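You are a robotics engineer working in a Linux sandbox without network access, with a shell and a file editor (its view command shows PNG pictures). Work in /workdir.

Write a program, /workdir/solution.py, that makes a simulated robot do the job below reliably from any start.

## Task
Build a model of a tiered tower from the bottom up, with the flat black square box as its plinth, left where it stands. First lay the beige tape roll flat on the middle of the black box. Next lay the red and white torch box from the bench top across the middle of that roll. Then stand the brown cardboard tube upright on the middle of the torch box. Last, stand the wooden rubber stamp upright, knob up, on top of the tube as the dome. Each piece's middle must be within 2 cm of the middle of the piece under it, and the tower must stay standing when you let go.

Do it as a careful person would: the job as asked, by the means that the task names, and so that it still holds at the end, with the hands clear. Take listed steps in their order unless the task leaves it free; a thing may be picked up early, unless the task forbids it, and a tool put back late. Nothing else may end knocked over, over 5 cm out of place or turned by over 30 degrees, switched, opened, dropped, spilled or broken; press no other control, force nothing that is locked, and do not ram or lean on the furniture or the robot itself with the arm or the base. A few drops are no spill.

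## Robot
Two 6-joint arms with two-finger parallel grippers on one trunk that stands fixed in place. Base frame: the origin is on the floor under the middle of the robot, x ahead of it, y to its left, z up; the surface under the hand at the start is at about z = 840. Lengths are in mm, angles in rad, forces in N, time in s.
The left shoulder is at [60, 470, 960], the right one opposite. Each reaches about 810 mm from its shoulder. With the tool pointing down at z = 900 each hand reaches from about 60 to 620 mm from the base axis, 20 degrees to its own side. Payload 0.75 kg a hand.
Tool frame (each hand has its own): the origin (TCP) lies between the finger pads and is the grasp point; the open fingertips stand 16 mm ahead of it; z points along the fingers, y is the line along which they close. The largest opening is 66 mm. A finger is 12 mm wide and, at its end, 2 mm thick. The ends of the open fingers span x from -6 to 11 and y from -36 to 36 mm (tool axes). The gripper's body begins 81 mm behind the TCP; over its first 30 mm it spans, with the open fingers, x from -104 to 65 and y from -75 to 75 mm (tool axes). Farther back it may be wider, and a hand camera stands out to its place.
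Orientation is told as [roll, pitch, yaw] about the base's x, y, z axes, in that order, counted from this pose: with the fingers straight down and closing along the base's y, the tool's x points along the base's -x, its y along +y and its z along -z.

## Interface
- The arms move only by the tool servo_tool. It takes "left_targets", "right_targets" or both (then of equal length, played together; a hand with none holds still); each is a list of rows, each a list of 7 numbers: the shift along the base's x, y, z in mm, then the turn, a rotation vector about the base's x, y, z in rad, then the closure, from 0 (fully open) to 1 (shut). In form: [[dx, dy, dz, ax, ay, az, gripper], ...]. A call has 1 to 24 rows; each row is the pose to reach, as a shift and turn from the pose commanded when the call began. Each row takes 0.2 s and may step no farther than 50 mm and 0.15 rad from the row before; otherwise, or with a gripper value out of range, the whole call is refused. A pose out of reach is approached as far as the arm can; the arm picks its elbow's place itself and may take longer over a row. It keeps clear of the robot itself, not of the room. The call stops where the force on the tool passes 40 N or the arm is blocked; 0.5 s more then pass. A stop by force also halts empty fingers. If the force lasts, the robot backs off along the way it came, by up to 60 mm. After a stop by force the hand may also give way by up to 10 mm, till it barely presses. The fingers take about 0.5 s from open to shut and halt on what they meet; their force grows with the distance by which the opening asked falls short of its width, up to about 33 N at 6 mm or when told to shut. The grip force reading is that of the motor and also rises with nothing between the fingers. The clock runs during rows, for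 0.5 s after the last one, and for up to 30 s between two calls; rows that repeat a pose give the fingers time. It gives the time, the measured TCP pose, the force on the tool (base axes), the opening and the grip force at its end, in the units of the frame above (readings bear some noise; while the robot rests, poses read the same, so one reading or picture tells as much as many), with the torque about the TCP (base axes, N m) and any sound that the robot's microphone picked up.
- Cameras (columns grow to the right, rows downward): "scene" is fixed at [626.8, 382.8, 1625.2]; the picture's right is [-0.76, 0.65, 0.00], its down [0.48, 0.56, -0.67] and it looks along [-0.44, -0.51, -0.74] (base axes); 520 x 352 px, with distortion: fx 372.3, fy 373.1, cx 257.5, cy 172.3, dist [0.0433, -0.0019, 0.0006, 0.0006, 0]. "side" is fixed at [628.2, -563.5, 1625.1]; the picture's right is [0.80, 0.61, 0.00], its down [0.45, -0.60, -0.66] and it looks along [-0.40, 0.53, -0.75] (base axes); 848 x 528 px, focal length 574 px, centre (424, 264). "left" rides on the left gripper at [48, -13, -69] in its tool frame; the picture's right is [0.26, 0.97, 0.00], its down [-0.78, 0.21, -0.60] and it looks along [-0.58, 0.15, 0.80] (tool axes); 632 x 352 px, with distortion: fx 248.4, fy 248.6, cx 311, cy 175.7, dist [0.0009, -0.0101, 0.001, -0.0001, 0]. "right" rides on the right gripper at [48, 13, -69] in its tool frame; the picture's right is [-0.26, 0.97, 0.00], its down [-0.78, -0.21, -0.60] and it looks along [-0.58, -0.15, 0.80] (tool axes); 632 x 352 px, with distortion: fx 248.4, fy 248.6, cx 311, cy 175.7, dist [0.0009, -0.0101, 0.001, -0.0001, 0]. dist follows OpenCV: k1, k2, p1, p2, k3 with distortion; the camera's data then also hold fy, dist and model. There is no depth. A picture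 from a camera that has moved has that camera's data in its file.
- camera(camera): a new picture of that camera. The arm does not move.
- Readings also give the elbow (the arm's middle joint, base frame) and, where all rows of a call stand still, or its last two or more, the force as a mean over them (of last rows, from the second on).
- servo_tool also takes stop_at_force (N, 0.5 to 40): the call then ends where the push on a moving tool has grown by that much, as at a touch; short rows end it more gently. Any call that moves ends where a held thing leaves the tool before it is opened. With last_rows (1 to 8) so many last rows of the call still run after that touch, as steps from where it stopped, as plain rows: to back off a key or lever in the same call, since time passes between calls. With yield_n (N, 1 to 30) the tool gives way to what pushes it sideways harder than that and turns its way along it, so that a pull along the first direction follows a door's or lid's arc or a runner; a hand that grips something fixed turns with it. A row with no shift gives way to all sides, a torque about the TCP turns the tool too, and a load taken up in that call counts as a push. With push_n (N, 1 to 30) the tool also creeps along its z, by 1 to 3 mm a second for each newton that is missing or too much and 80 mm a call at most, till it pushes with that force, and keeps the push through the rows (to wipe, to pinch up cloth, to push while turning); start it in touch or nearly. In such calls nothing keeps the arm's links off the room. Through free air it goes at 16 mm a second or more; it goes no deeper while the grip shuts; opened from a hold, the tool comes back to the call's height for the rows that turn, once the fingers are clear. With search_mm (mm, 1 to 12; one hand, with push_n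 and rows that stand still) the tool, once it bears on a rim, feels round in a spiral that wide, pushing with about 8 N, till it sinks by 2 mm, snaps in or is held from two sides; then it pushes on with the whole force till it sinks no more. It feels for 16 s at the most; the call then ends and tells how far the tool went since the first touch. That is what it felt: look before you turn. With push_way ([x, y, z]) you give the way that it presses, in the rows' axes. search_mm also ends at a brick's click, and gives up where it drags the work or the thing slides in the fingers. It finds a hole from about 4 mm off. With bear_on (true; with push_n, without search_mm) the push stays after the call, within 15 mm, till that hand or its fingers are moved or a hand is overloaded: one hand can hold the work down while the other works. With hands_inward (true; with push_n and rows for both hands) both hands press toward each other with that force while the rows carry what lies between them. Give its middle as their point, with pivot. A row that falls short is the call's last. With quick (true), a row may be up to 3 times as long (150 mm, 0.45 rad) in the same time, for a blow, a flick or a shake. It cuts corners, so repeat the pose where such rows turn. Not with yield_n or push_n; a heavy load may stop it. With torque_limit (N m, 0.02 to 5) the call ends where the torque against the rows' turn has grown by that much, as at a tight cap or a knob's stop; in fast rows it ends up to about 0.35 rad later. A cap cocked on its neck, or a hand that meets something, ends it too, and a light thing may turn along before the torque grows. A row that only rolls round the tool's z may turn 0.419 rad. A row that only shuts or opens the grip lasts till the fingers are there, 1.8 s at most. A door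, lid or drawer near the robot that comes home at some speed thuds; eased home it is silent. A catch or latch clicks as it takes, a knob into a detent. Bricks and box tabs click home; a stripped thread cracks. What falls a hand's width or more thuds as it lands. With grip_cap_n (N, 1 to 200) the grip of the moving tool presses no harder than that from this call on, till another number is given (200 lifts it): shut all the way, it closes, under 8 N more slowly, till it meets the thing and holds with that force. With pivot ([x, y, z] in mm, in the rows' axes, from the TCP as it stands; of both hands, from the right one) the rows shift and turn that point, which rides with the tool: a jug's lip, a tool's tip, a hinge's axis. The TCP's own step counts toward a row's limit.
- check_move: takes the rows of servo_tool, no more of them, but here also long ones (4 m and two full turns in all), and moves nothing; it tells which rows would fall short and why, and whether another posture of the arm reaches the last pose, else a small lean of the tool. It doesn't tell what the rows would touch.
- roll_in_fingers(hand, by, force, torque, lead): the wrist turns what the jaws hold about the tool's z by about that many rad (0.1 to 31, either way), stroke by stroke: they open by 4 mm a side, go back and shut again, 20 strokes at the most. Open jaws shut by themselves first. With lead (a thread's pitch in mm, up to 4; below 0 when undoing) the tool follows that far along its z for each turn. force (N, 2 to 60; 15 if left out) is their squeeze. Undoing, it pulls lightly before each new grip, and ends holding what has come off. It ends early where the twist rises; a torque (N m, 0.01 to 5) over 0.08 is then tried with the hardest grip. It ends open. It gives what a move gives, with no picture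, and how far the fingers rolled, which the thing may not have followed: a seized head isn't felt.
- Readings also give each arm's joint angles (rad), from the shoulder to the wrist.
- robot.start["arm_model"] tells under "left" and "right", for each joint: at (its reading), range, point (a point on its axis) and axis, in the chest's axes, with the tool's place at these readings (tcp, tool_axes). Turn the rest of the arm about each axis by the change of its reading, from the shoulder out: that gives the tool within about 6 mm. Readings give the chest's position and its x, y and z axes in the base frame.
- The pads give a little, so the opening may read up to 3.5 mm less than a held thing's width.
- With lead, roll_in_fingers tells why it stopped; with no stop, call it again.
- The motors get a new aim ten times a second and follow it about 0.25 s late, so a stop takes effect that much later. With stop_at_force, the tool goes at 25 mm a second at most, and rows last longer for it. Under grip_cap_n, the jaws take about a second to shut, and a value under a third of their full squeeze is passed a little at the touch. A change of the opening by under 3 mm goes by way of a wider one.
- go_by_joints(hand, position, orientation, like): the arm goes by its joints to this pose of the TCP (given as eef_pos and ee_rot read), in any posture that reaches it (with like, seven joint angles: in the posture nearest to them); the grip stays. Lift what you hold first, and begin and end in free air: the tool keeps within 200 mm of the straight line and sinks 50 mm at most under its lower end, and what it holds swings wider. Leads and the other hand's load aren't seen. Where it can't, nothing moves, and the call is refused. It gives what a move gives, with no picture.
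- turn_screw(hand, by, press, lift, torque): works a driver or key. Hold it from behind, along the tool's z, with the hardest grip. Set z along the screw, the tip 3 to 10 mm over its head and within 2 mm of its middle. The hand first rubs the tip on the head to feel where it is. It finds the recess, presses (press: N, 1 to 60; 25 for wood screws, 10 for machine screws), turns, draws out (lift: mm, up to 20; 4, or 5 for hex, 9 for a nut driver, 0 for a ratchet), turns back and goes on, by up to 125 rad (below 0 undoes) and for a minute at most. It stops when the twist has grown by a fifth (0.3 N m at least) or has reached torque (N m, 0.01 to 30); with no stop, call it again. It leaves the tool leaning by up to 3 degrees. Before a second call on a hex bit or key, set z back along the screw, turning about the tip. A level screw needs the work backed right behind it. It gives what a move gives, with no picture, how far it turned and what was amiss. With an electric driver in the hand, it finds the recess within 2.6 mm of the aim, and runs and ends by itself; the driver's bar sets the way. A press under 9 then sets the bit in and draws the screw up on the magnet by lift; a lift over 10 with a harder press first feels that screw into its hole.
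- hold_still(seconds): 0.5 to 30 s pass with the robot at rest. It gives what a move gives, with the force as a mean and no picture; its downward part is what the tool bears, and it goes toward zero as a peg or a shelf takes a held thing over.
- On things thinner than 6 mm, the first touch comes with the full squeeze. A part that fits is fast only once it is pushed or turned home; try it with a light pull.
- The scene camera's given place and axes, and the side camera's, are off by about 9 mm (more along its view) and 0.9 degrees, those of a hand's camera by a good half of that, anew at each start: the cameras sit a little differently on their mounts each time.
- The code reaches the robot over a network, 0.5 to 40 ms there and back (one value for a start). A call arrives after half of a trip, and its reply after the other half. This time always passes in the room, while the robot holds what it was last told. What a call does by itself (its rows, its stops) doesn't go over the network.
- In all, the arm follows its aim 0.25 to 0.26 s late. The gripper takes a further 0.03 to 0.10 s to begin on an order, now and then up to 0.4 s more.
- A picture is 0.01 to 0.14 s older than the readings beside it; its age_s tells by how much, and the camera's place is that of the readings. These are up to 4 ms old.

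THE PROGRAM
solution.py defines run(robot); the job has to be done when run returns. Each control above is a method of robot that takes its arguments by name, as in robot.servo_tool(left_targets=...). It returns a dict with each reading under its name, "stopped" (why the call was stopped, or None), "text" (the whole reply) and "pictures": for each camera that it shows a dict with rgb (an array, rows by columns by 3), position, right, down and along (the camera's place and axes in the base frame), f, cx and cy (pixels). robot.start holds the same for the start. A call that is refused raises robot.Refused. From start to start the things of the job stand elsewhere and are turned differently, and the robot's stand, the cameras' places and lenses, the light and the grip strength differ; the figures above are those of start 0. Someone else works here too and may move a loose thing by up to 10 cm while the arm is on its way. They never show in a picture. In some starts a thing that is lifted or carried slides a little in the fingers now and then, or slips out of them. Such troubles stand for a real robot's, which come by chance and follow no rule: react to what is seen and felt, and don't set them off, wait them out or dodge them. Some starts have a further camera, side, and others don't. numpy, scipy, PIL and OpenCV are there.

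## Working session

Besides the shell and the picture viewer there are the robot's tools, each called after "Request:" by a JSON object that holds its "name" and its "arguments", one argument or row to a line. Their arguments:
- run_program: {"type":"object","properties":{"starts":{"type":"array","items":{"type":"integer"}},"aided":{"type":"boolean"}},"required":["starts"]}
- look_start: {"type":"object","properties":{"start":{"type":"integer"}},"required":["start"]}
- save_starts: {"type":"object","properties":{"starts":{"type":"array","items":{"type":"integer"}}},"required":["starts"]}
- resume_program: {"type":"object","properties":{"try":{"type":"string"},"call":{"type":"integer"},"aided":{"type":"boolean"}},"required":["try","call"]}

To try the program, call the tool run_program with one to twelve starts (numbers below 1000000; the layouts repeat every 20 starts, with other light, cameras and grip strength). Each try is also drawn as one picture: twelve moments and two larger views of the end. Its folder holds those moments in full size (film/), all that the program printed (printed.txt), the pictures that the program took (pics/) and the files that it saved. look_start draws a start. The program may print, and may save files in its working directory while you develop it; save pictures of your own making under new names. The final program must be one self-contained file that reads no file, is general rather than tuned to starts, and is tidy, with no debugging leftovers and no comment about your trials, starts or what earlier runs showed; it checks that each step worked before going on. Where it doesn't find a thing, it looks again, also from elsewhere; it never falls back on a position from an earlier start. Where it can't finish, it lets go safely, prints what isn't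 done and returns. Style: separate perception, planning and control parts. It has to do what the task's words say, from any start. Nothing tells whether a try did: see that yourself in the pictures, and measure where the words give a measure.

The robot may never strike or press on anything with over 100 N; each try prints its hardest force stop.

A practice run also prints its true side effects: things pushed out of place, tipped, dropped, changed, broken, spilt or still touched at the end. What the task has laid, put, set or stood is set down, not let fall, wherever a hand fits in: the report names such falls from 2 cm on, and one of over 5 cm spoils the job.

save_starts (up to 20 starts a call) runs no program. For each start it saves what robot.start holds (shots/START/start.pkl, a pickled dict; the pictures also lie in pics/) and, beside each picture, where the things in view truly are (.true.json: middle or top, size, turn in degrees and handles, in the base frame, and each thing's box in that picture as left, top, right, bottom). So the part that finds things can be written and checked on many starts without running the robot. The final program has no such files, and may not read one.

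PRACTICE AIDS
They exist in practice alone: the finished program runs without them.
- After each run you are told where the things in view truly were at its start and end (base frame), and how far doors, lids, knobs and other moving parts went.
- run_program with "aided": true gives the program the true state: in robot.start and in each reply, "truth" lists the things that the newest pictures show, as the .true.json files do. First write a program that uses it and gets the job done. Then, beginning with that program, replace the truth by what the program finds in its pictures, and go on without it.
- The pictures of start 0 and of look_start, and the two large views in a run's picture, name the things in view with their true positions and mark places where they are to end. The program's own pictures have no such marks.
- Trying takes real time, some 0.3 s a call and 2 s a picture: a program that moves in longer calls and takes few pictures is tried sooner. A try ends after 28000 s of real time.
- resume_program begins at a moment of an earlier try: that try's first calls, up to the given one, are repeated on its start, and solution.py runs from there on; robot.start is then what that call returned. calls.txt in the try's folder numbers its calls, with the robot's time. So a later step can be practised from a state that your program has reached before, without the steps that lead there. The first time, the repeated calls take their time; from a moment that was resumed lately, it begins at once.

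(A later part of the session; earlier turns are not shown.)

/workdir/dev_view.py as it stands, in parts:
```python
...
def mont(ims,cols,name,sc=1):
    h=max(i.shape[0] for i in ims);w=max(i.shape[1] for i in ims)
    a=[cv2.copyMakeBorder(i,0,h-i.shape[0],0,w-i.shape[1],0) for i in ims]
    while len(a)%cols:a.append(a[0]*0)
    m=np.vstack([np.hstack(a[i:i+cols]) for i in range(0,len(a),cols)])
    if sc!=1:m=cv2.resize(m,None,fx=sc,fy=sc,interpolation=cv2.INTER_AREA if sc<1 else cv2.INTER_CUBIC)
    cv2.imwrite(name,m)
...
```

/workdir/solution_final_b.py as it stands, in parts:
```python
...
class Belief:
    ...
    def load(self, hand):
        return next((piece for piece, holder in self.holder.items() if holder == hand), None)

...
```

Request:
{"name": "run_program", "arguments": {
  "starts": [355,356,357,358,359,360,361,362,363,364,365,366]
}}

```text
start 355: the program ran to its end; ended at 342 s after 202 calls; force stops 0; side effects: none; picture: runs/016_start355/film.png
truly, at the start (base frame, mm): beige tape roll middle [358.0, 183.0, 864.0], turned 78.0 degrees; flat dark box middle [430.0, 0.0, 865.0], turned -90.0 degrees; torch box middle [376.0, -239.0, 865.0], turned -90.0 degrees; empty label core middle [459.0, 211.0, 892.0], turned -137.0 degrees; rubber stamp middle [511.0, -186.0, 879.0], turned -90.0 degrees; small carton front flap middle [577.0, -385.0, 995.0], turned to 104.0 degrees (shut 0.0, open 110.0); small carton left flap middle [645.0, -293.0, 990.0], turned to 108.0 degrees (shut 0.0, open 110.0)
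truly, at the end (base frame, mm): beige tape roll middle [432.0, 0.0, 914.0], turned 73.0 degrees; flat dark box middle [430.0, 0.0, 865.0], turned -90.0 degrees; torch box middle [433.0, -1.0, 963.0], turned -128.0 degrees; empty label core middle [432.0, 0.0, 1040.0], turned -180.0 degrees; rubber stamp middle [432.0, -1.0, 1131.0], turned -42.0 degrees; small carton front flap middle [577.0, -385.0, 995.0], turned to 104.0 degrees (shut 0.0, open 110.0); small carton left flap middle [645.0, -293.0, 990.0], turned to 108.0 degrees (shut 0.0, open 110.0); small carton right flap middle [645.0, -472.0, 991.0], turned to 98.0 degrees (shut 0.0, open 110.0); small carton back flap middle [712.0, -385.0, 995.0], turned to 102.0 degrees (shut 0.0, open 110.0); small carton middle [645.0, -385.0, 902.0], turned -90.0 degrees
truly, parts that move: small carton front flap turns from 0 (shut) to 110 (open) degrees: 104 at the start, 104 to 104 on the way, 104 at the end; small carton left flap turns from 0 (shut) to 110 (open) degrees: 108 at the start, 108 to 108 on the way, 108 at the end; small carton right flap turns from 0 (shut) to 110 (open) degrees: 98 at the start, 98 to 98 on the way, 98 at the end; small carton back flap turns from 0 (shut) to 110 (open) degrees: 102 at the start, 102 to 102 on the way, 102 at the end; huge carton right flap turns from 0 (shut) to 150 (open) degrees: 241 at the start, 241 to 241 on the way, 241 at the end
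Taking stock: the tape roll has moved.
Done: the tower stands.

start 356: the program ran to its end; ended at 340 s after 197 calls; force stops 0; side effects: none; picture: runs/016_start356/film.png
truly, at the start (base frame, mm): beige tape roll middle [420.0, 190.0, 864.0], turned -90.0 degrees; flat dark box middle [475.0, -24.0, 865.0], turned 106.0 degrees; torch box middle [453.0, -274.0, 865.0], turned -90.0 degrees; empty label core middle [515.0, 200.0, 892.0], turned -34.0 degrees; rubber stamp middle [526.0, -206.0, 879.0], turned -90.0 degrees
truly, at the end (base frame, mm): beige tape roll middle [476.0, -20.0, 914.0], turned -142.0 degrees; flat dark box middle [475.0, -24.0, 865.0], turned 106.0 degrees; torch box middle [476.0, -21.0, 963.0], turned -120.0 degrees; empty label core middle [476.0, -21.0, 1040.0], turned -73.0 degrees; rubber stamp middle [476.0, -22.0, 1131.0], turned -42.0 degrees; small carton front flap middle [627.0, -385.0, 995.0], turned to 104.0 degrees (shut 0.0, open 110.0); small carton left flap middle [695.0, -293.0, 990.0], turned to 108.0 degrees (shut 0.0, open 110.0); small carton right flap middle [695.0, -472.0, 991.0], turned to 98.0 degrees (shut 0.0, open 110.0)
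truly, parts that move: small carton front flap turns from 0 (shut) to 110 (open) degrees: 104 at the start, 104 to 104 on the way, 104 at the end; small carton left flap turns from 0 (shut) to 110 (open) degrees: 108 at the start, 108 to 108 on the way, 108 at the end; small carton right flap turns from 0 (shut) to 110 (open) degrees: 98 at the start, 98 to 98 on the way, 98 at the end; small carton back flap turns from 0 (shut) to 110 (open) degrees: 102 at the start, 102 to 102 on the way, 102 at the end; huge carton right flap turns from 0 (shut) to 150 (open) degrees: 241 at the start, 241 to 241 on the way, 241 at the end
Taking stock: the tape roll has moved.
Done: the tower stands.

start 357: the program ran to its end; ended at 320 s after 195 calls; force stops 0; side effects: none; picture: runs/016_start357/film.png
truly, at the start (base frame, mm): beige tape roll middle [338.0, 143.0, 864.0], turned -90.0 degrees; flat dark box middle [433.0, -43.0, 865.0], turned 85.0 degrees; torch box middle [349.0, -237.0, 865.0], turned -90.0 degrees; empty label core middle [457.0, 132.0, 892.0], turned -90.0 degrees; rubber stamp middle [460.0, -341.0, 879.0], turned -90.0 degrees; small carton front flap middle [577.0, -435.0, 995.0], turned to 104.0 degrees (shut 0.0, open 110.0); small carton left flap middle [645.0, -343.0, 990.0], turned to 108.0 degrees (shut 0.0, open 110.0)
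truly, at the end (base frame, mm): beige tape roll middle [435.0, -43.0, 914.0], turned -114.0 degrees; flat dark box middle [433.0, -43.0, 865.0], turned 85.0 degrees; torch box middle [435.0, -43.0, 963.0], turned -156.0 degrees; empty label core middle [435.0, -43.0, 1040.0], turned -141.0 degrees; rubber stamp middle [435.0, -43.0, 1131.0], turned -42.0 degrees; small carton front flap middle [577.0, -435.0, 995.0], turned to 104.0 degrees (shut 0.0, open 110.0); small carton left flap middle [645.0, -343.0, 990.0], turned to 108.0 degrees (shut 0.0, open 110.0); wide carton front flap middle [494.0, 688.0, 1048.0], turned to 221.2 degrees (shut 0.0, open 150.0); ochre carton front flap middle [517.0, 696.0, 1104.0], turned to 218.2 degrees (shut 0.0, open 150.0); large carton front flap middle [545.0, 690.0, 1143.0], turned to 213.3 degrees (shut 0.0, open 150.0); tall carton front flap middle [575.0, 689.0, 1183.0], turned to 211.3 degrees (shut 0.0, open 150.0); huge carton front flap middle [481.0, 702.0, 981.0], turned to 236.0 degrees (shut 0.0, open 150.0); small carton back flap middle [712.0, -435.0, 995.0], turned to 102.0 degrees (shut 0.0, open 110.0)
truly, parts that move: small carton front flap turns from 0 (shut) to 110 (open) degrees: 104 at the start, 104 to 104 on the way, 104 at the end; small carton left flap turns from 0 (shut) to 110 (open) degrees: 108 at the start, 108 to 108 on the way, 108 at the end; small carton back flap turns from 0 (shut) to 110 (open) degrees: 102 at the start, 102 to 102 on the way, 102 at the end; small carton right flap turns from 0 (shut) to 110 (open) degrees: 98 at the start, 98 to 98 on the way, 98 at the end; wide carton front flap turns from 0 (shut) to 150 (open) degrees: 221.2 at the start, 221.2 to 221.2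 on the way, 221.2 at the end; ochre carton front flap turns from 0 (shut) to 150 (open) degrees: 218.2 at the start, 218.2 to 218.2 on the way, 218.2 at the end; large carton front flap turns from 0 (shut) to 150 (open) degrees: 213.3 at the start, 213.3 to 213.3 on the way, 213.3 at the end; tall carton front flap turns from 0 (shut) to 150 (open) degrees: 211.3 at the start, 211.3 to 211.3 on the way, 211.3 at the end
Done: the tower stands.

start 358: the program ran to its end; ended at 313 s after 194 calls; force stops 0; side effects: none; picture: runs/016_start358/film.png
truly, at the start (base frame, mm): beige tape roll middle [408.0, 253.0, 864.0], turned 85.0 degrees; flat dark box middle [455.0, 13.0, 865.0], turned 87.0 degrees; torch box middle [378.0, -202.0, 865.0], turned -90.0 degrees; empty label core middle [554.0, 182.0, 892.0], turned -178.0 degrees; rubber stamp middle [548.0, -247.0, 879.0], turned -90.0 degrees
truly, at the end (base frame, mm): beige tape roll middle [454.0, 12.0, 914.0], turned 54.0 degrees; flat dark box middle [455.0, 13.0, 865.0], turned 87.0 degrees; torch box middle [455.0, 9.0, 963.0], turned -141.0 degrees; empty label core middle [456.0, 10.0, 1040.0], turned 129.0 degrees; rubber stamp middle [454.0, 11.0, 1131.0], turned -39.0 degrees; small carton front flap middle [627.0, -385.0, 995.0], turned to 104.0 degrees (shut 0.0, open 110.0); small carton left flap middle [695.0, -293.0, 990.0], turned to 108.0 degrees (shut 0.0, open 110.0); small carton right flap middle [695.0, -472.0, 991.0], turned to 98.0 degrees (shut 0.0, open 110.0)
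truly, parts that move: small carton front flap turns from 0 (shut) to 110 (open) degrees: 104 at the start, 104 to 104 on the way, 104 at the end; small carton left flap turns from 0 (shut) to 110 (open) degrees: 108 at the start, 108 to 108 on the way, 108 at the end; small carton right flap turns from 0 (shut) to 110 (open) degrees: 98 at the start, 98 to 98 on the way, 98 at the end; small carton back flap turns from 0 (shut) to 110 (open) degrees: 102 at the start, 102 to 102 on the way, 102 at the end; huge carton right flap turns from 0 (shut) to 150 (open) degrees: 241 at the start, 241 to 241 on the way, 241 at the end; wide carton right flap turns from 0 (shut) to 150 (open) degrees: 226.2 at the start, 226.2 to 226.2 on the way, 226.2 at the end
Done: the tower stands.

start 359: the program ran to its end; ended at 296 s after 186 calls; force stops 0; side effects: none; picture: runs/016_start359/film.png
truly, at the start (base frame, mm): beige tape roll middle [427.0, 215.0, 864.0], turned 163.0 degrees; flat dark box middle [463.0, 6.0, 865.0], turned 176.0 degrees; torch box middle [397.0, -218.0, 865.0], turned -90.0 degrees; empty label core middle [562.0, 236.0, 892.0], turned -106.0 degrees; rubber stamp middle [587.0, -244.0, 879.0], turned -90.0 degrees
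truly, at the end (base frame, mm): beige tape roll middle [464.0, 5.0, 914.0], turned 167.0 degrees; flat dark box middle [463.0, 6.0, 865.0], turned 176.0 degrees; torch box middle [464.0, 4.0, 963.0], turned -143.0 degrees; empty label core middle [464.0, 5.0, 1040.0], turned -153.0 degrees; rubber stamp middle [464.0, 5.0, 1131.0], turned -41.0 degrees; small carton front flap middle [627.0, -385.0, 995.0], turned to 104.0 degrees (shut 0.0, open 110.0); small carton left flap middle [695.0, -293.0, 990.0], turned to 108.0 degrees (shut 0.0, open 110.0); small carton right flap middle [695.0, -472.0, 991.0], turned to 98.0 degrees (shut 0.0, open 110.0)
truly, parts that move: small carton front flap turns from 0 (shut) to 110 (open) degrees: 104 at the start, 104 to 104 on the way, 104 at the end; small carton left flap turns from 0 (shut) to 110 (open) degrees: 108 at the start, 108 to 108 on the way, 108 at the end; small carton right flap turns from 0 (shut) to 110 (open) degrees: 98 at the start, 98 to 98 on the way, 98 at the end; small carton back flap turns from 0 (shut) to 110 (open) degrees: 102 at the start, 102 to 102 on the way, 102 at the end; huge carton right flap turns from 0 (shut) to 150 (open) degrees: 241 at the start, 241 to 241 on the way, 241 at the end; wide carton right flap turns from 0 (shut) to 150 (open) degrees: 226.2 at the start, 226.2 to 226.2 on the way, 226.2 at the end; ochre carton right flap turns from 0 (shut) to 150 (open) degrees: 217.2 at the start, 217.2 to 217.2 on the way, 217.2 at the end; ctrl key slides from 0 (shut) to 3 (open) mm: -0 at the start, -0 to -0 on the way, -0 at the end
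Done: the tower stands.

start 360: the program ran to its end; ended at 286 s after 180 calls; force stops 0; side effects: none; picture: runs/016_start360/film.png
truly, at the start (base frame, mm): beige tape roll middle [367.0, 180.0, 864.0], turned -3.0 degrees; flat dark box middle [399.0, -25.0, 865.0], turned 94.0 degrees; torch box middle [326.0, -346.0, 865.0], turned -90.0 degrees; empty label core middle [477.0, 145.0, 892.0], turned -112.0 degrees; rubber stamp middle [531.0, -242.0, 879.0], turned -90.0 degrees
truly, at the end (base frame, mm): beige tape roll middle [398.0, -25.0, 914.0], turned -1.0 degrees; flat dark box middle [399.0, -25.0, 865.0], turned 94.0 degrees; torch box middle [399.0, -25.0, 963.0], turned -128.0 degrees; empty label core middle [399.0, -24.0, 1040.0], turned -107.0 degrees; rubber stamp middle [398.0, -26.0, 1131.0], turned -37.0 degrees; small carton front flap middle [577.0, -435.0, 995.0], turned to 104.0 degrees (shut 0.0, open 110.0); small carton left flap middle [645.0, -343.0, 990.0], turned to 108.0 degrees (shut 0.0, open 110.0); wide carton front flap middle [494.0, 688.0, 1048.0], turned to 221.2 degrees (shut 0.0, open 150.0); ochre carton front flap middle [517.0, 696.0, 1104.0], turned to 218.2 degrees (shut 0.0, open 150.0); small carton right flap middle [645.0, -522.0, 991.0], turned to 98.0 degrees (shut 0.0, open 110.0); large carton front flap middle [545.0, 690.0, 1143.0], turned to 213.3 degrees (shut 0.0, open 150.0); tall carton front flap middle [575.0, 689.0, 1183.0], turned to 211.3 degrees (shut 0.0, open 150.0); small carton back flap middle [712.0, -435.0, 995.0], turned to 102.0 degrees (shut 0.0, open 110.0); huge carton front flap middle [481.0, 702.0, 981.0], turned to 236.0 degrees (shut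 0.0, open 150.0); small carton middle [645.0, -435.0, 902.0], turned -90.0 degrees
truly, parts that move: small carton front flap turns from 0 (shut) to 110 (open) degrees: 104 at the start, 104 to 104 on the way, 104 at the end; small carton left flap turns from 0 (shut) to 110 (open) degrees: 108 at the start, 108 to 108 on the way, 108 at the end; small carton right flap turns from 0 (shut) to 110 (open) degrees: 98 at the start, 98 to 98 on the way, 98 at the end; small carton back flap turns from 0 (shut) to 110 (open) degrees: 102 at the start, 102 to 102 on the way, 102 at the end; huge carton right flap turns from 0 (shut) to 150 (open) degrees: 241 at the start, 241 to 241 on the way, 241 at the end; wide carton right flap turns from 0 (shut) to 150 (open) degrees: 226.2 at the start, 226.2 to 226.2 on the way, 226.2 at the end; ochre carton right flap turns from 0 (shut) to 150 (open) degrees: 217.2 at the start, 217.2 to 217.2 on the way, 217.2 at the end; wide carton front flap turns from 0 (shut) to 150 (open) degrees: 221.2 at the start, 221.2 to 221.2 on the way, 221.2 at the end
Done: the tower stands.

start 361: the program ran to its end; ended at 298 s after 187 calls; force stops 0; side effects: none; picture: runs/016_start361/film.png
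truly, at the start (base frame, mm): beige tape roll middle [384.0, 251.0, 864.0], turned -37.0 degrees; flat dark box middle [420.0, -21.0, 865.0], turned -93.0 degrees; torch box middle [399.0, -209.0, 865.0], turned -90.0 degrees; empty label core middle [532.0, 193.0, 892.0], turned -117.0 degrees; rubber stamp middle [536.0, -177.0, 879.0], turned -90.0 degrees; small carton left flap middle [645.0, -293.0, 990.0], turned to 108.0 degrees (shut 0.0, open 110.0); small carton front flap middle [577.0, -385.0, 995.0], turned to 104.0 degrees (shut 0.0, open 110.0)
truly, at the end (base frame, mm): beige tape roll middle [422.0, -21.0, 914.0], turned -39.0 degrees; flat dark box middle [420.0, -21.0, 865.0], turned -93.0 degrees; torch box middle [421.0, -20.0, 963.0], turned -105.0 degrees; empty label core middle [419.0, -19.0, 1040.0], turned -163.0 degrees; rubber stamp middle [419.0, -20.0, 1131.0], turned -38.0 degrees; small carton front flap middle [577.0, -385.0, 995.0], turned to 104.0 degrees (shut 0.0, open 110.0); small carton left flap middle [645.0, -293.0, 990.0], turned to 108.0 degrees (shut 0.0, open 110.0); small carton right flap middle [645.0, -472.0, 991.0], turned to 98.0 degrees (shut 0.0, open 110.0); small carton back flap middle [712.0, -385.0, 995.0], turned to 102.0 degrees (shut 0.0, open 110.0); small carton middle [645.0, -385.0, 902.0], turned -90.0 degrees
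truly, parts that move: small carton left flap turns from 0 (shut) to 110 (open) degrees: 108 at the start, 108 to 108 on the way, 108 at the end; small carton front flap turns from 0 (shut) to 110 (open) degrees: 104 at the start, 104 to 104 on the way, 104 at the end; huge carton right flap turns from 0 (shut) to 150 (open) degrees: 241 at the start, 241 to 241 on the way, 241 at the end; small carton right flap turns from 0 (shut) to 110 (open) degrees: 98 at the start, 98 to 98 on the way, 98 at the end; small carton back flap turns from 0 (shut) to 110 (open) degrees: 102 at the start, 102 to 102 on the way, 102 at the end; wide carton right flap turns from 0 (shut) to 150 (open) degrees: 226.2 at the start, 226.2 to 226.2 on the way, 226.2 at the end; ochre carton right flap turns from 0 (shut) to 150 (open) degrees: 217.2 at the start, 217.2 to 217.2 on the way, 217.2 at the end
Done: the tower stands.

start 362: the program ran to its end; ended at 290 s after 180 calls; force stops 0; side effects: none; picture: runs/016_start362/film.png
truly, at the start (base frame, mm): beige tape roll middle [353.0, 195.0, 864.0], turned -151.0 degrees; flat dark box middle [430.0, 0.0, 865.0], turned -90.0 degrees; torch box middle [349.0, -300.0, 865.0], turned -90.0 degrees; empty label core middle [533.0, 241.0, 892.0], turned -119.0 degrees; rubber stamp middle [554.0, -288.0, 879.0], turned -90.0 degrees; small carton front flap middle [577.0, -385.0, 995.0], turned to 104.0 degrees (shut 0.0, open 110.0); small carton left flap middle [645.0, -293.0, 990.0], turned to 108.0 degrees (shut 0.0, open 110.0)
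truly, at the end (base frame, mm): beige tape roll middle [431.0, 2.0, 914.0], turned -147.0 degrees; flat dark box middle [430.0, 0.0, 865.0], turned -90.0 degrees; torch box middle [430.0, 1.0, 963.0], turned -129.0 degrees; empty label core middle [431.0, 1.0, 1040.0], turned -160.0 degrees; rubber stamp middle [430.0, 0.0, 1131.0], turned -38.0 degrees; small carton front flap middle [577.0, -385.0, 995.0], turned to 104.0 degrees (shut 0.0, open 110.0); small carton left flap middle [645.0, -293.0, 990.0], turned to 108.0 degrees (shut 0.0, open 110.0); small carton right flap middle [645.0, -472.0, 991.0], turned to 98.0 degrees (shut 0.0, open 110.0); small carton back flap middle [712.0, -385.0, 995.0], turned to 102.0 degrees (shut 0.0, open 110.0); small carton middle [645.0, -385.0, 902.0], turned -90.0 degrees
truly, parts that move: small carton front flap turns from 0 (shut) to 110 (open) degrees: 104 at the start, 104 to 104 on the way, 104 at the end; small carton left flap turns from 0 (shut) to 110 (open) degrees: 108 at the start, 108 to 108 on the way, 108 at the end; small carton right flap turns from 0 (shut) to 110 (open) degrees: 98 at the start, 98 to 98 on the way, 98 at the end; small carton back flap turns from 0 (shut) to 110 (open) degrees: 102 at the start, 102 to 102 on the way, 102 at the end; huge carton right flap turns from 0 (shut) to 150 (open) degrees: 241 at the start, 241 to 241 on the way, 241 at the end; wide carton right flap turns from 0 (shut) to 150 (open) degrees: 226.2 at the start, 226.2 to 226.2 on the way, 226.2 at the end; ochre carton right flap turns from 0 (shut) to 150 (open) degrees: 217.2 at the start, 217.2 to 217.2 on the way, 217.2 at the end; large carton right flap turns from 0 (shut) to 150 (open) degrees: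 214.3 at the start, 214.3 to 214.3 on the way, 214.3 at the end
Done: the tower stands.

start 363: the program ran to its end; ended at 315 s after 189 calls; force stops 0; side effects: none; picture: runs/016_start363/film.png
truly, at the start (base frame, mm): beige tape roll middle [338.0, 243.0, 864.0], turned -132.0 degrees; flat dark box middle [380.0, 50.0, 865.0], turned -90.0 degrees; torch box middle [341.0, -213.0, 865.0], turned -90.0 degrees; empty label core middle [474.0, 198.0, 892.0], turned -151.0 degrees; rubber stamp middle [472.0, -203.0, 879.0], turned -90.0 degrees; small carton front flap middle [527.0, -335.0, 995.0], turned to 104.0 degrees (shut 0.0, open 110.0); small carton left flap middle [595.0, -243.0, 990.0], turned to 108.0 degrees (shut 0.0, open 110.0)
truly, at the end (base frame, mm): beige tape roll middle [381.0, 50.0, 914.0], turned -132.0 degrees; flat dark box middle [380.0, 50.0, 865.0], turned -90.0 degrees; torch box middle [379.0, 50.0, 963.0], turned -122.0 degrees; empty label core middle [379.0, 49.0, 1040.0], turned 170.0 degrees; rubber stamp middle [376.0, 49.0, 1131.0], turned -31.0 degrees; small carton front flap middle [527.0, -335.0, 995.0], turned to 104.0 degrees (shut 0.0, open 110.0); small carton right flap middle [595.0, -422.0, 991.0], turned to 98.0 degrees (shut 0.0, open 110.0); small carton left flap middle [595.0, -243.0, 990.0], turned to 108.0 degrees (shut 0.0, open 110.0); small carton back flap middle [662.0, -335.0, 995.0], turned to 102.0 degrees (shut 0.0, open 110.0); small carton middle [595.0, -335.0, 902.0], turned -90.0 degrees
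truly, parts that move: small carton front flap turns from 0 (shut) to 110 (open) degrees: 104 at the start, 104 to 104 on the way, 104 at the end; small carton left flap turns from 0 (shut) to 110 (open) degrees: 108 at the start, 108 to 108 on the way, 108 at the end; small carton right flap turns from 0 (shut) to 110 (open) degrees: 98 at the start, 98 to 98 on the way, 98 at the end; small carton back flap turns from 0 (shut) to 110 (open) degrees: 102 at the start, 102 to 102 on the way, 102 at the end; huge carton right flap turns from 0 (shut) to 150 (open) degrees: 241 at the start, 241 to 241 on the way, 241 at the end
Done: the tower stands.

start 364: the program ran to its end; ended at 308 s after 187 calls; force stops 0; side effects: none; picture: runs/016_start364/film.png
truly, at the start (base frame, mm): beige tape roll middle [393.0, 246.0, 864.0], turned 175.0 degrees; flat dark box middle [464.0, 51.0, 865.0], turned 77.0 degrees; torch box middle [395.0, -226.0, 865.0], turned -90.0 degrees; empty label core middle [530.0, 231.0, 892.0], turned -59.0 degrees; rubber stamp middle [586.0, -130.0, 879.0], turned -90.0 degrees; small carton front flap middle [627.0, -335.0, 995.0], turned to 104.0 degrees (shut 0.0, open 110.0)
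truly, at the end (base frame, mm): beige tape roll middle [464.0, 51.0, 914.0], turned 167.0 degrees; flat dark box middle [464.0, 51.0, 865.0], turned 77.0 degrees; torch box middle [462.0, 52.0, 963.0], turned -116.0 degrees; empty label core middle [461.0, 52.0, 1040.0], turned -88.0 degrees; rubber stamp middle [460.0, 51.0, 1131.0], turned -47.0 degrees; small carton front flap middle [627.0, -335.0, 995.0], turned to 104.0 degrees (shut 0.0, open 110.0); small carton right flap middle [695.0, -422.0, 991.0], turned to 98.0 degrees (shut 0.0, open 110.0); small carton left flap middle [695.0, -243.0, 990.0], turned to 108.0 degrees (shut 0.0, open 110.0)
truly, parts that move: small carton front flap turns from 0 (shut) to 110 (open) degrees: 104 at the start, 104 to 104 on the way, 104 at the end; small carton left flap turns from 0 (shut) to 110 (open) degrees: 108 at the start, 108 to 108 on the way, 108 at the end; small carton right flap turns from 0 (shut) to 110 (open) degrees: 98 at the start, 98 to 98 on the way, 98 at the end; small carton back flap turns from 0 (shut) to 110 (open) degrees: 102 at the start, 102 to 102 on the way, 102 at the end; huge carton right flap turns from 0 (shut) to 150 (open) degrees: 241 at the start, 241 to 241 on the way, 241 at the end
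Done: the tower stands.

start 365: the program ran to its end; ended at 476 s after 261 calls; force stops 0; side effects: none; picture: runs/016_start365/film.png
truly, at the start (base frame, mm): beige tape roll middle [354.0, 234.0, 864.0], turned 10.0 degrees; flat dark box middle [429.0, -10.0, 865.0], turned 178.0 degrees; torch box middle [342.0, -266.0, 865.0], turned -90.0 degrees; empty label core middle [516.0, 213.0, 892.0], turned -3.0 degrees; rubber stamp middle [537.0, -235.0, 879.0], turned -90.0 degrees; small carton front flap middle [577.0, -385.0, 995.0], turned to 104.0 degrees (shut 0.0, open 110.0); small carton left flap middle [645.0, -293.0, 990.0], turned to 108.0 degrees (shut 0.0, open 110.0)
truly, at the end (base frame, mm): beige tape roll middle [429.0, -10.0, 914.0], turned -10.0 degrees; flat dark box middle [429.0, -10.0, 865.0], turned 178.0 degrees; torch box middle [427.0, -10.0, 963.0], turned -128.0 degrees; empty label core middle [426.0, -11.0, 1040.0], turned -60.0 degrees; rubber stamp middle [424.0, -12.0, 1131.0], turned -33.0 degrees; small carton front flap middle [577.0, -385.0, 995.0], turned to 104.0 degrees (shut 0.0, open 110.0); small carton left flap middle [645.0, -293.0, 990.0], turned to 108.0 degrees (shut 0.0, open 110.0); small carton right flap middle [645.0, -472.0, 991.0], turned to 98.0 degrees (shut 0.0, open 110.0); small carton back flap middle [712.0, -385.0, 995.0], turned to 102.0 degrees (shut 0.0, open 110.0); small carton middle [645.0, -385.0, 902.0], turned -90.0 degrees; wide carton front flap middle [494.0, 738.0, 1048.0], turned to 221.2 degrees (shut 0.0, open 150.0)
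truly, parts that move: small carton front flap turns from 0 (shut) to 110 (open) degrees: 104 at the start, 104 to 104 on the way, 104 at the end; small carton left flap turns from 0 (shut) to 110 (open) degrees: 108 at the start, 108 to 108 on the way, 108 at the end; small carton right flap turns from 0 (shut) to 110 (open) degrees: 98 at the start, 98 to 98 on the way, 98 at the end; small carton back flap turns from 0 (shut) to 110 (open) degrees: 102 at the start, 102 to 102 on the way, 102 at the end; huge carton right flap turns from 0 (shut) to 150 (open) degrees: 241 at the start, 241 to 241 on the way, 241 at the end; wide carton right flap turns from 0 (shut) to 150 (open) degrees: 226.2 at the start, 226.2 to 226.2 on the way, 226.2 at the end; ochre carton right flap turns from 0 (shut) to 150 (open) degrees: 217.2 at the start, 217.2 to 217.2 on the way, 217.2 at the end; large carton right flap turns from 0 (shut) to 150 (open) degrees: 214.3 at the start, 214.3 to 214.3 on the way, 214.3 at the end
Taking stock: the left hand was stopped: stopped in row 10 (left hand): the held thing left the tool; the commanded pose is now the measured one.
Taking stock: the left hand was stopped: stopped in row 5 (left hand): the held thing left the tool; the commanded pose is now the measured one.
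Taking stock: the tape roll has moved.
Done: the tower stands.

start 366: the program ran to its end; ended at 310 s after 182 calls; force stops 0; side effects: none; picture: runs/016_start366/film.png
truly, at the start (base frame, mm): beige tape roll middle [418.0, 239.0, 864.0], turned 98.0 degrees; flat dark box middle [442.0, -3.0, 865.0], turned -79.0 degrees; torch box middle [414.0, -324.0, 865.0], turned -90.0 degrees; empty label core middle [506.0, 257.0, 892.0], turned 88.0 degrees; rubber stamp middle [500.0, -298.0, 879.0], turned -90.0 degrees
truly, at the end (base frame, mm): beige tape roll middle [443.0, -1.0, 914.0], turned 68.0 degrees; flat dark box middle [442.0, -3.0, 865.0], turned -79.0 degrees; torch box middle [442.0, 0.0, 963.0], turned -117.0 degrees; empty label core middle [442.0, 1.0, 1040.0], turned 31.0 degrees; rubber stamp middle [441.0, 0.0, 1131.0], turned -39.0 degrees; small carton front flap middle [627.0, -385.0, 995.0], turned to 104.0 degrees (shut 0.0, open 110.0); small carton left flap middle [695.0, -293.0, 990.0], turned to 108.0 degrees (shut 0.0, open 110.0); small carton right flap middle [695.0, -472.0, 991.0], turned to 98.0 degrees (shut 0.0, open 110.0)
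truly, parts that move: small carton front flap turns from 0 (shut) to 110 (open) degrees: 104 at the start, 104 to 104 on the way, 104 at the end; small carton left flap turns from 0 (shut) to 110 (open) degrees: 108 at the start, 108 to 108 on the way, 108 at the end; small carton right flap turns from 0 (shut) to 110 (open) degrees: 98 at the start, 98 to 98 on the way, 98 at the end; small carton back flap turns from 0 (shut) to 110 (open) degrees: 102 at the start, 102 to 102 on the way, 102 at the end; huge carton right flap turns from 0 (shut) to 150 (open) degrees: 241 at the start, 241 to 241 on the way, 241 at the end; wide carton right flap turns from 0 (shut) to 150 (open) degrees: 226.2 at the start, 226.2 to 226.2 on the way, 226.2 at the end
Done: the tower stands.
```

```bash
cd /workdir && awk '$2<260' runs/016_start365/calls.txt | awk '{printf "%s:%s:%s ", $1,$2,substr($4,1,3)}'; echo; python - <<'E'
import cv2,glob,json,os
from dev_view import mont
fs=sorted(glob.glob('runs/016_start365/pics/*.png'))[4:40]
ims=[]
for f in fs:
    n=os.path.basename(f)[:-4]
    if 'right' in n or 'side' in n: continue
    im=cv2.imread(f);j=json.load(open(f[:-4]+'.json'));cv2.putText(im,n+' z%.0f'%j['position'][2],(5,30),0,1,(0,255,255),2);ims.append(im)
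mont(ims[:25],5,'v/s365.png',.45)
E
```

```text
1:31.3:ser 2:32.3:hol 3:32.3:cam 4:37.4:ser 5:38.4:hol 6:38.4:cam 7:41.3:ser 8:42.2:ser 9:43.2:hol 10:43.2:cam 11:45.1:ser 12:46.1:hol 13:46.1:cam 14:48.3:ser 15:49.3:hol 16:49.3:cam 17:50.9:ser 18:51.9:hol 19:51.9:cam 20:54.7:ser 21:56.5:ser 22:57.5:hol 23:57.5:cam 24:61.4:ser 25:63.9:ser 26:64.9:hol 27:67.2:ser 28:68.7:ser 29:69.8:ser 30:72.7:ser 31:75.7:ser 32:76.7:hol 33:76.7:cam 34:76.8:cam 35:76.8:cam 36:76.8:cam 37:110.1:ser 38:111.1:hol 39:111.2:cam 40:115.0:ser 41:116.0:hol 42:116.0:cam 43:118.6:ser 44:119.5:ser 45:120.5:hol 46:120.5:cam 47:122.6:ser 48:123.6:hol 49:123.6:cam 50:125.5:ser 51:126.5:hol 52:126.5:cam 53:128.4:ser 54:129.4:hol 55:129.4:cam 56:132.7:ser 57:135.2:ser 58:136.2:hol 59:138.6:ser 60:140.5:ser 61:141.6:ser 62:144.2:ser 63:148.1:ser 64:149.1:hol 65:149.1:cam 66:149.2:cam 67:149.2:cam 68:149.2:cam 69:182.0:ser 70:183.0:hol 71:183.0:cam 72:187.4:ser 73:188.4:hol 74:188.5:cam 75:191.2:ser 76:192.1:ser 77:193.1:hol 78:193.1:cam 79:196.5:hol 80:198.8:ser 81:200.2:ser 82:201.1:ser 83:226.5:ser 84:227.5:hol 85:227.5:cam 86:231.5:ser 87:232.5:hol 88:232.5:cam 89:234.9:ser 90:235.8:ser 91:236.8:hol 92:236.8:cam 93:238.9:ser 94:239.9:hol 95:239.9:cam 96:242.0:ser 97:243.0:hol 98:243.0:cam 99:244.8:ser 100:245.8:hol 101:245.8:cam 102:248.3:ser 103:249.8:ser 104:250.8:hol 105:250.8:cam 106:254.3:ser 107:257.1:ser 108:258.1:hol 109:258.1:cam 110:258.1:cam 
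```

View /workdir/v/s365.png

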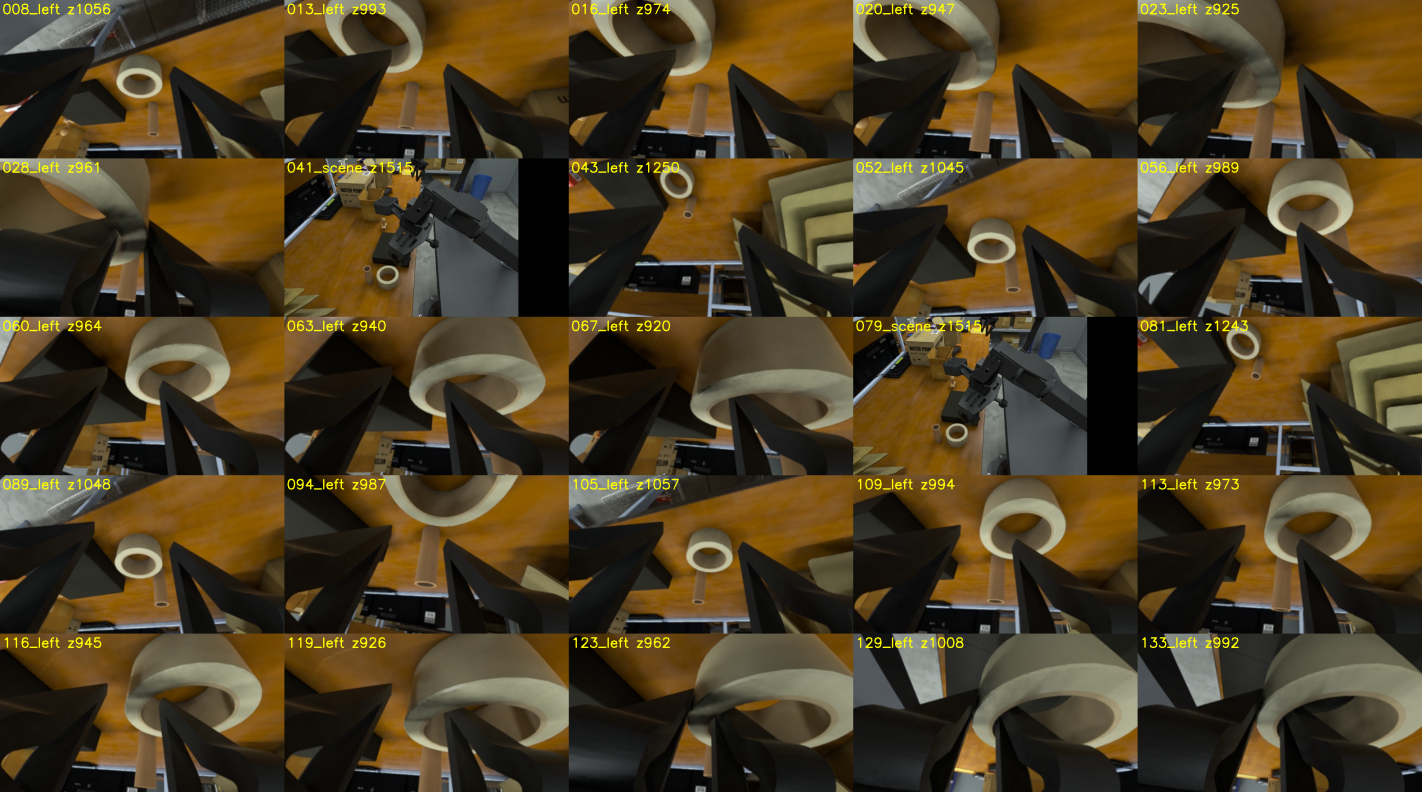

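View /workdir/runs/016_start365/film.png

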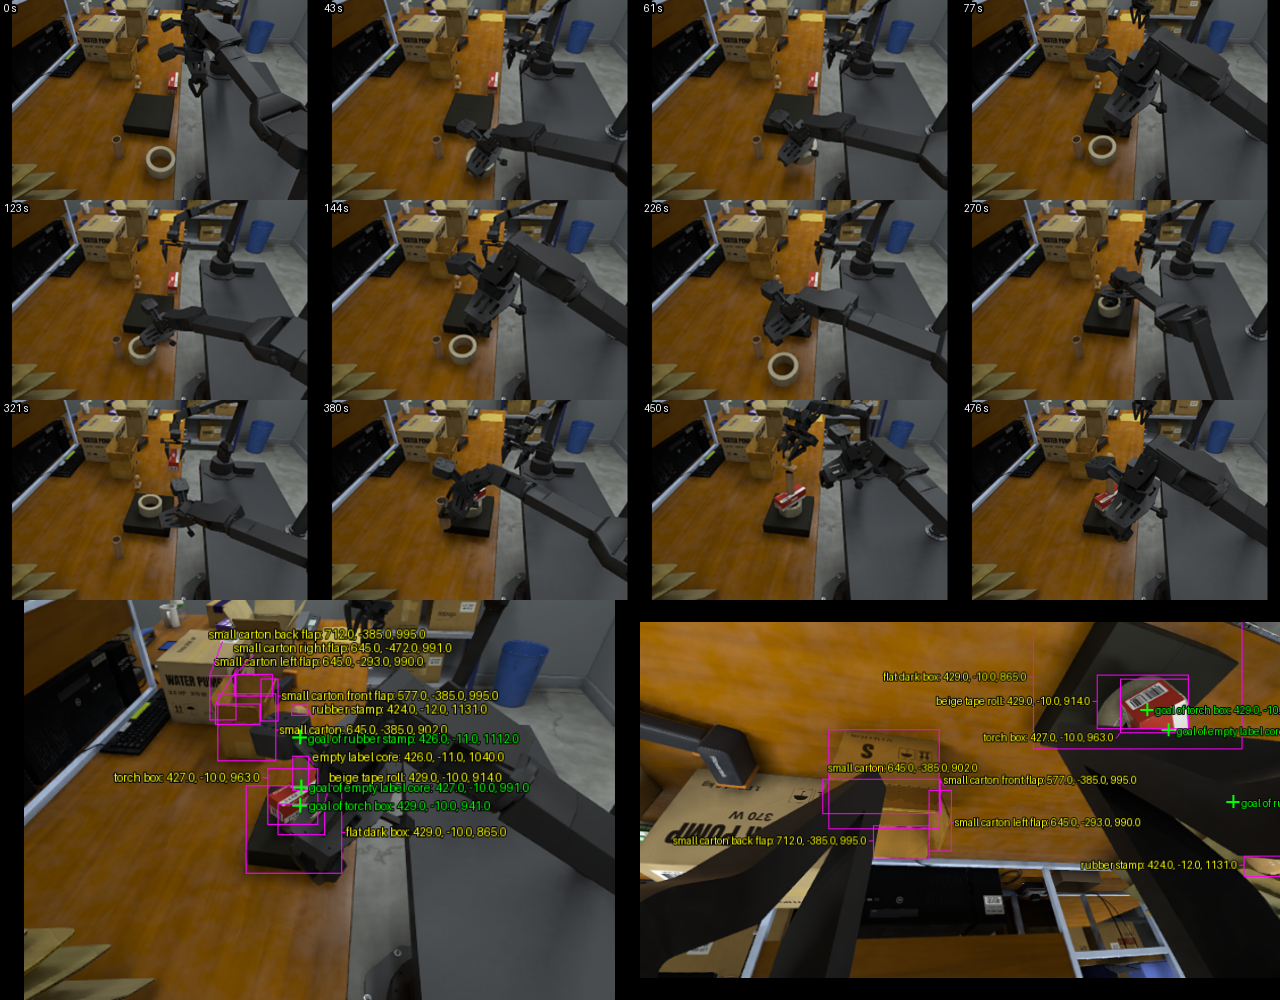

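```bash
cd /workdir && md5sum solution.py solution_final_b.py && cmp solution.py runs/016_start366/solution.py && echo same-as-run; grep -n -i -E "open\(|pickle|truth|json|imwrite|debug|TODO|trial[s ]+(run|show)|start [0-9]" solution.py | head; awk 'length>100' solution.py | wc -l; sed -n 1,32p solution.py; python -m pyflakes solution.py 2>&1 | head -5; ls runs/016_start365/film | tr '\n' ' '; python - <<'E'
import cv2,glob,json,os,numpy as np
from dev_view import mont,proj
ims=[]
for r in sorted(glob.glob('runs/01[56]_start*')):
    # the last picture of the watching hand after the stamp was let go, and the last of each fixed camera
    best=None
    tiles=[]
    L=sorted(glob.glob(r+'/pics/*_left.png'))[-3]
    im=cv2.imread(L);im=cv2.rotate(im,cv2.ROTATE_180)
    im=cv2.resize(im[:,140:492],(176,176),interpolation=cv2.INTER_AREA)
    cv2.putText(im,r[-3:],(3,16),0,.55,(0,255,255),2);ims.append(im)
mont(ims,8,'v/ends.png',1)
E
```

```text
f1e5022afd9b22f63b791e28e5815c24  solution.py
f1e5022afd9b22f63b791e28e5815c24  solution_final_b.py
same-as-run
0
"""Builds a tiered tower on the black box: tape roll, torch box, cardboard tube, rubber stamp.

Perception fits the known shapes of the pieces to the edges in the pictures. The same fit
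calibrates the arms and the cameras, whose readings are a few degrees off. Planning chooses a
hand, a grip and a route that are in reach and clear. Control moves the soft joints there.
Lengths are in mm, angles in rad, poses are 4 x 4 matrices.
"""
import contextlib
import functools
import itertools
from dataclasses import dataclass

import cv2
import numpy as np
from numpy.linalg import inv, norm
from scipy.ndimage import gaussian_filter1d
from scipy.spatial import ConvexHull
from scipy.spatial.transform import Rotation

HANDS = ("left", "right")
BENCH_Z = 840.0
UP = np.array([0.0, 0.0, 1.0])


class Trouble(Exception):
    """A step did not go as it should; the job takes stock and tries again."""


class Stopped(Trouble):
    """A move has ended early: at a touch, or at the joints' own friction near full stretch."""


python3.13: No module named pyflakes
00_0s.png 01_43s.png 02_61s.png 03_77s.png 04_123s.png 05_144s.png 06_226s.png 07_270s.png 08_321s.png 09_380s.png 10_450s.png 11_476s.png 
```

View /workdir/v/ends.png

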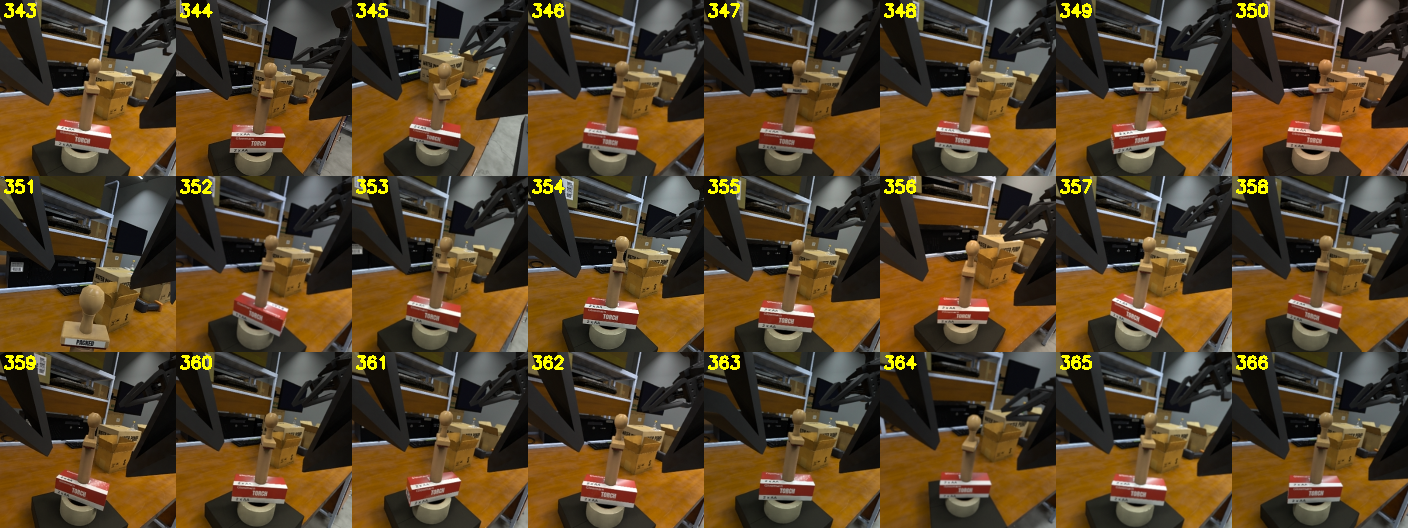

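```bash
cd /workdir && ls runs/015_start343/pics | grep png | head -24 | tr '\n' ' '; python - <<'E'
import cv2,glob,os
from dev_view import mont
fs=sorted(glob.glob('runs/015_start343/film/*.png'))[:4]
ims=[]
for f in fs:
    im=cv2.imread(f);cv2.putText(im,os.path.basename(f),(5,25),0,.8,(0,255,255),2);ims.append(cv2.resize(im,(400,int(400*im.shape[0]/im.shape[1])),interpolation=cv2.INTER_AREA))
mont(ims,4,'v/s343.png',1)
E
```

```text
000_left.png 000_right.png 000_scene.png 000_side.png 004_right.png 008_left.png 013_left.png 022_left.png 023_scene.png 024_side.png 031_right.png 032_scene.png 033_side.png 037_right.png 041_left.png 045_left.png 049_left.png 052_left.png 056_left.png 061_left.png 066_right.png 067_left.png 070_right.png 071_left.png 
```

View /workdir/v/s343.png

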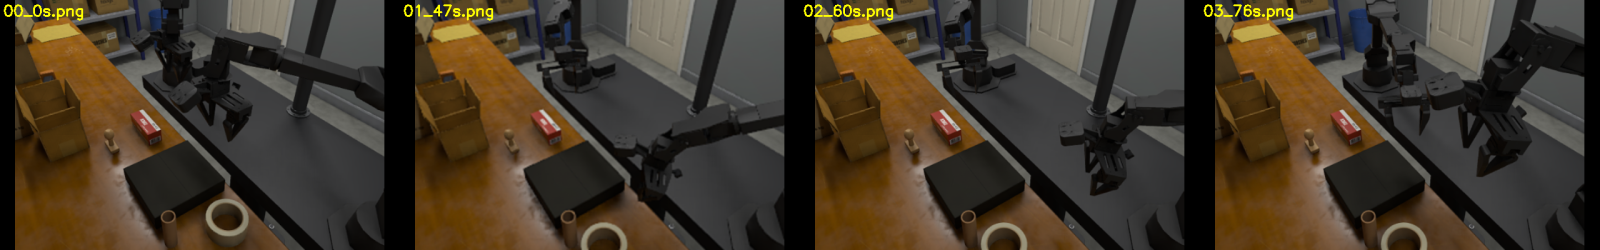

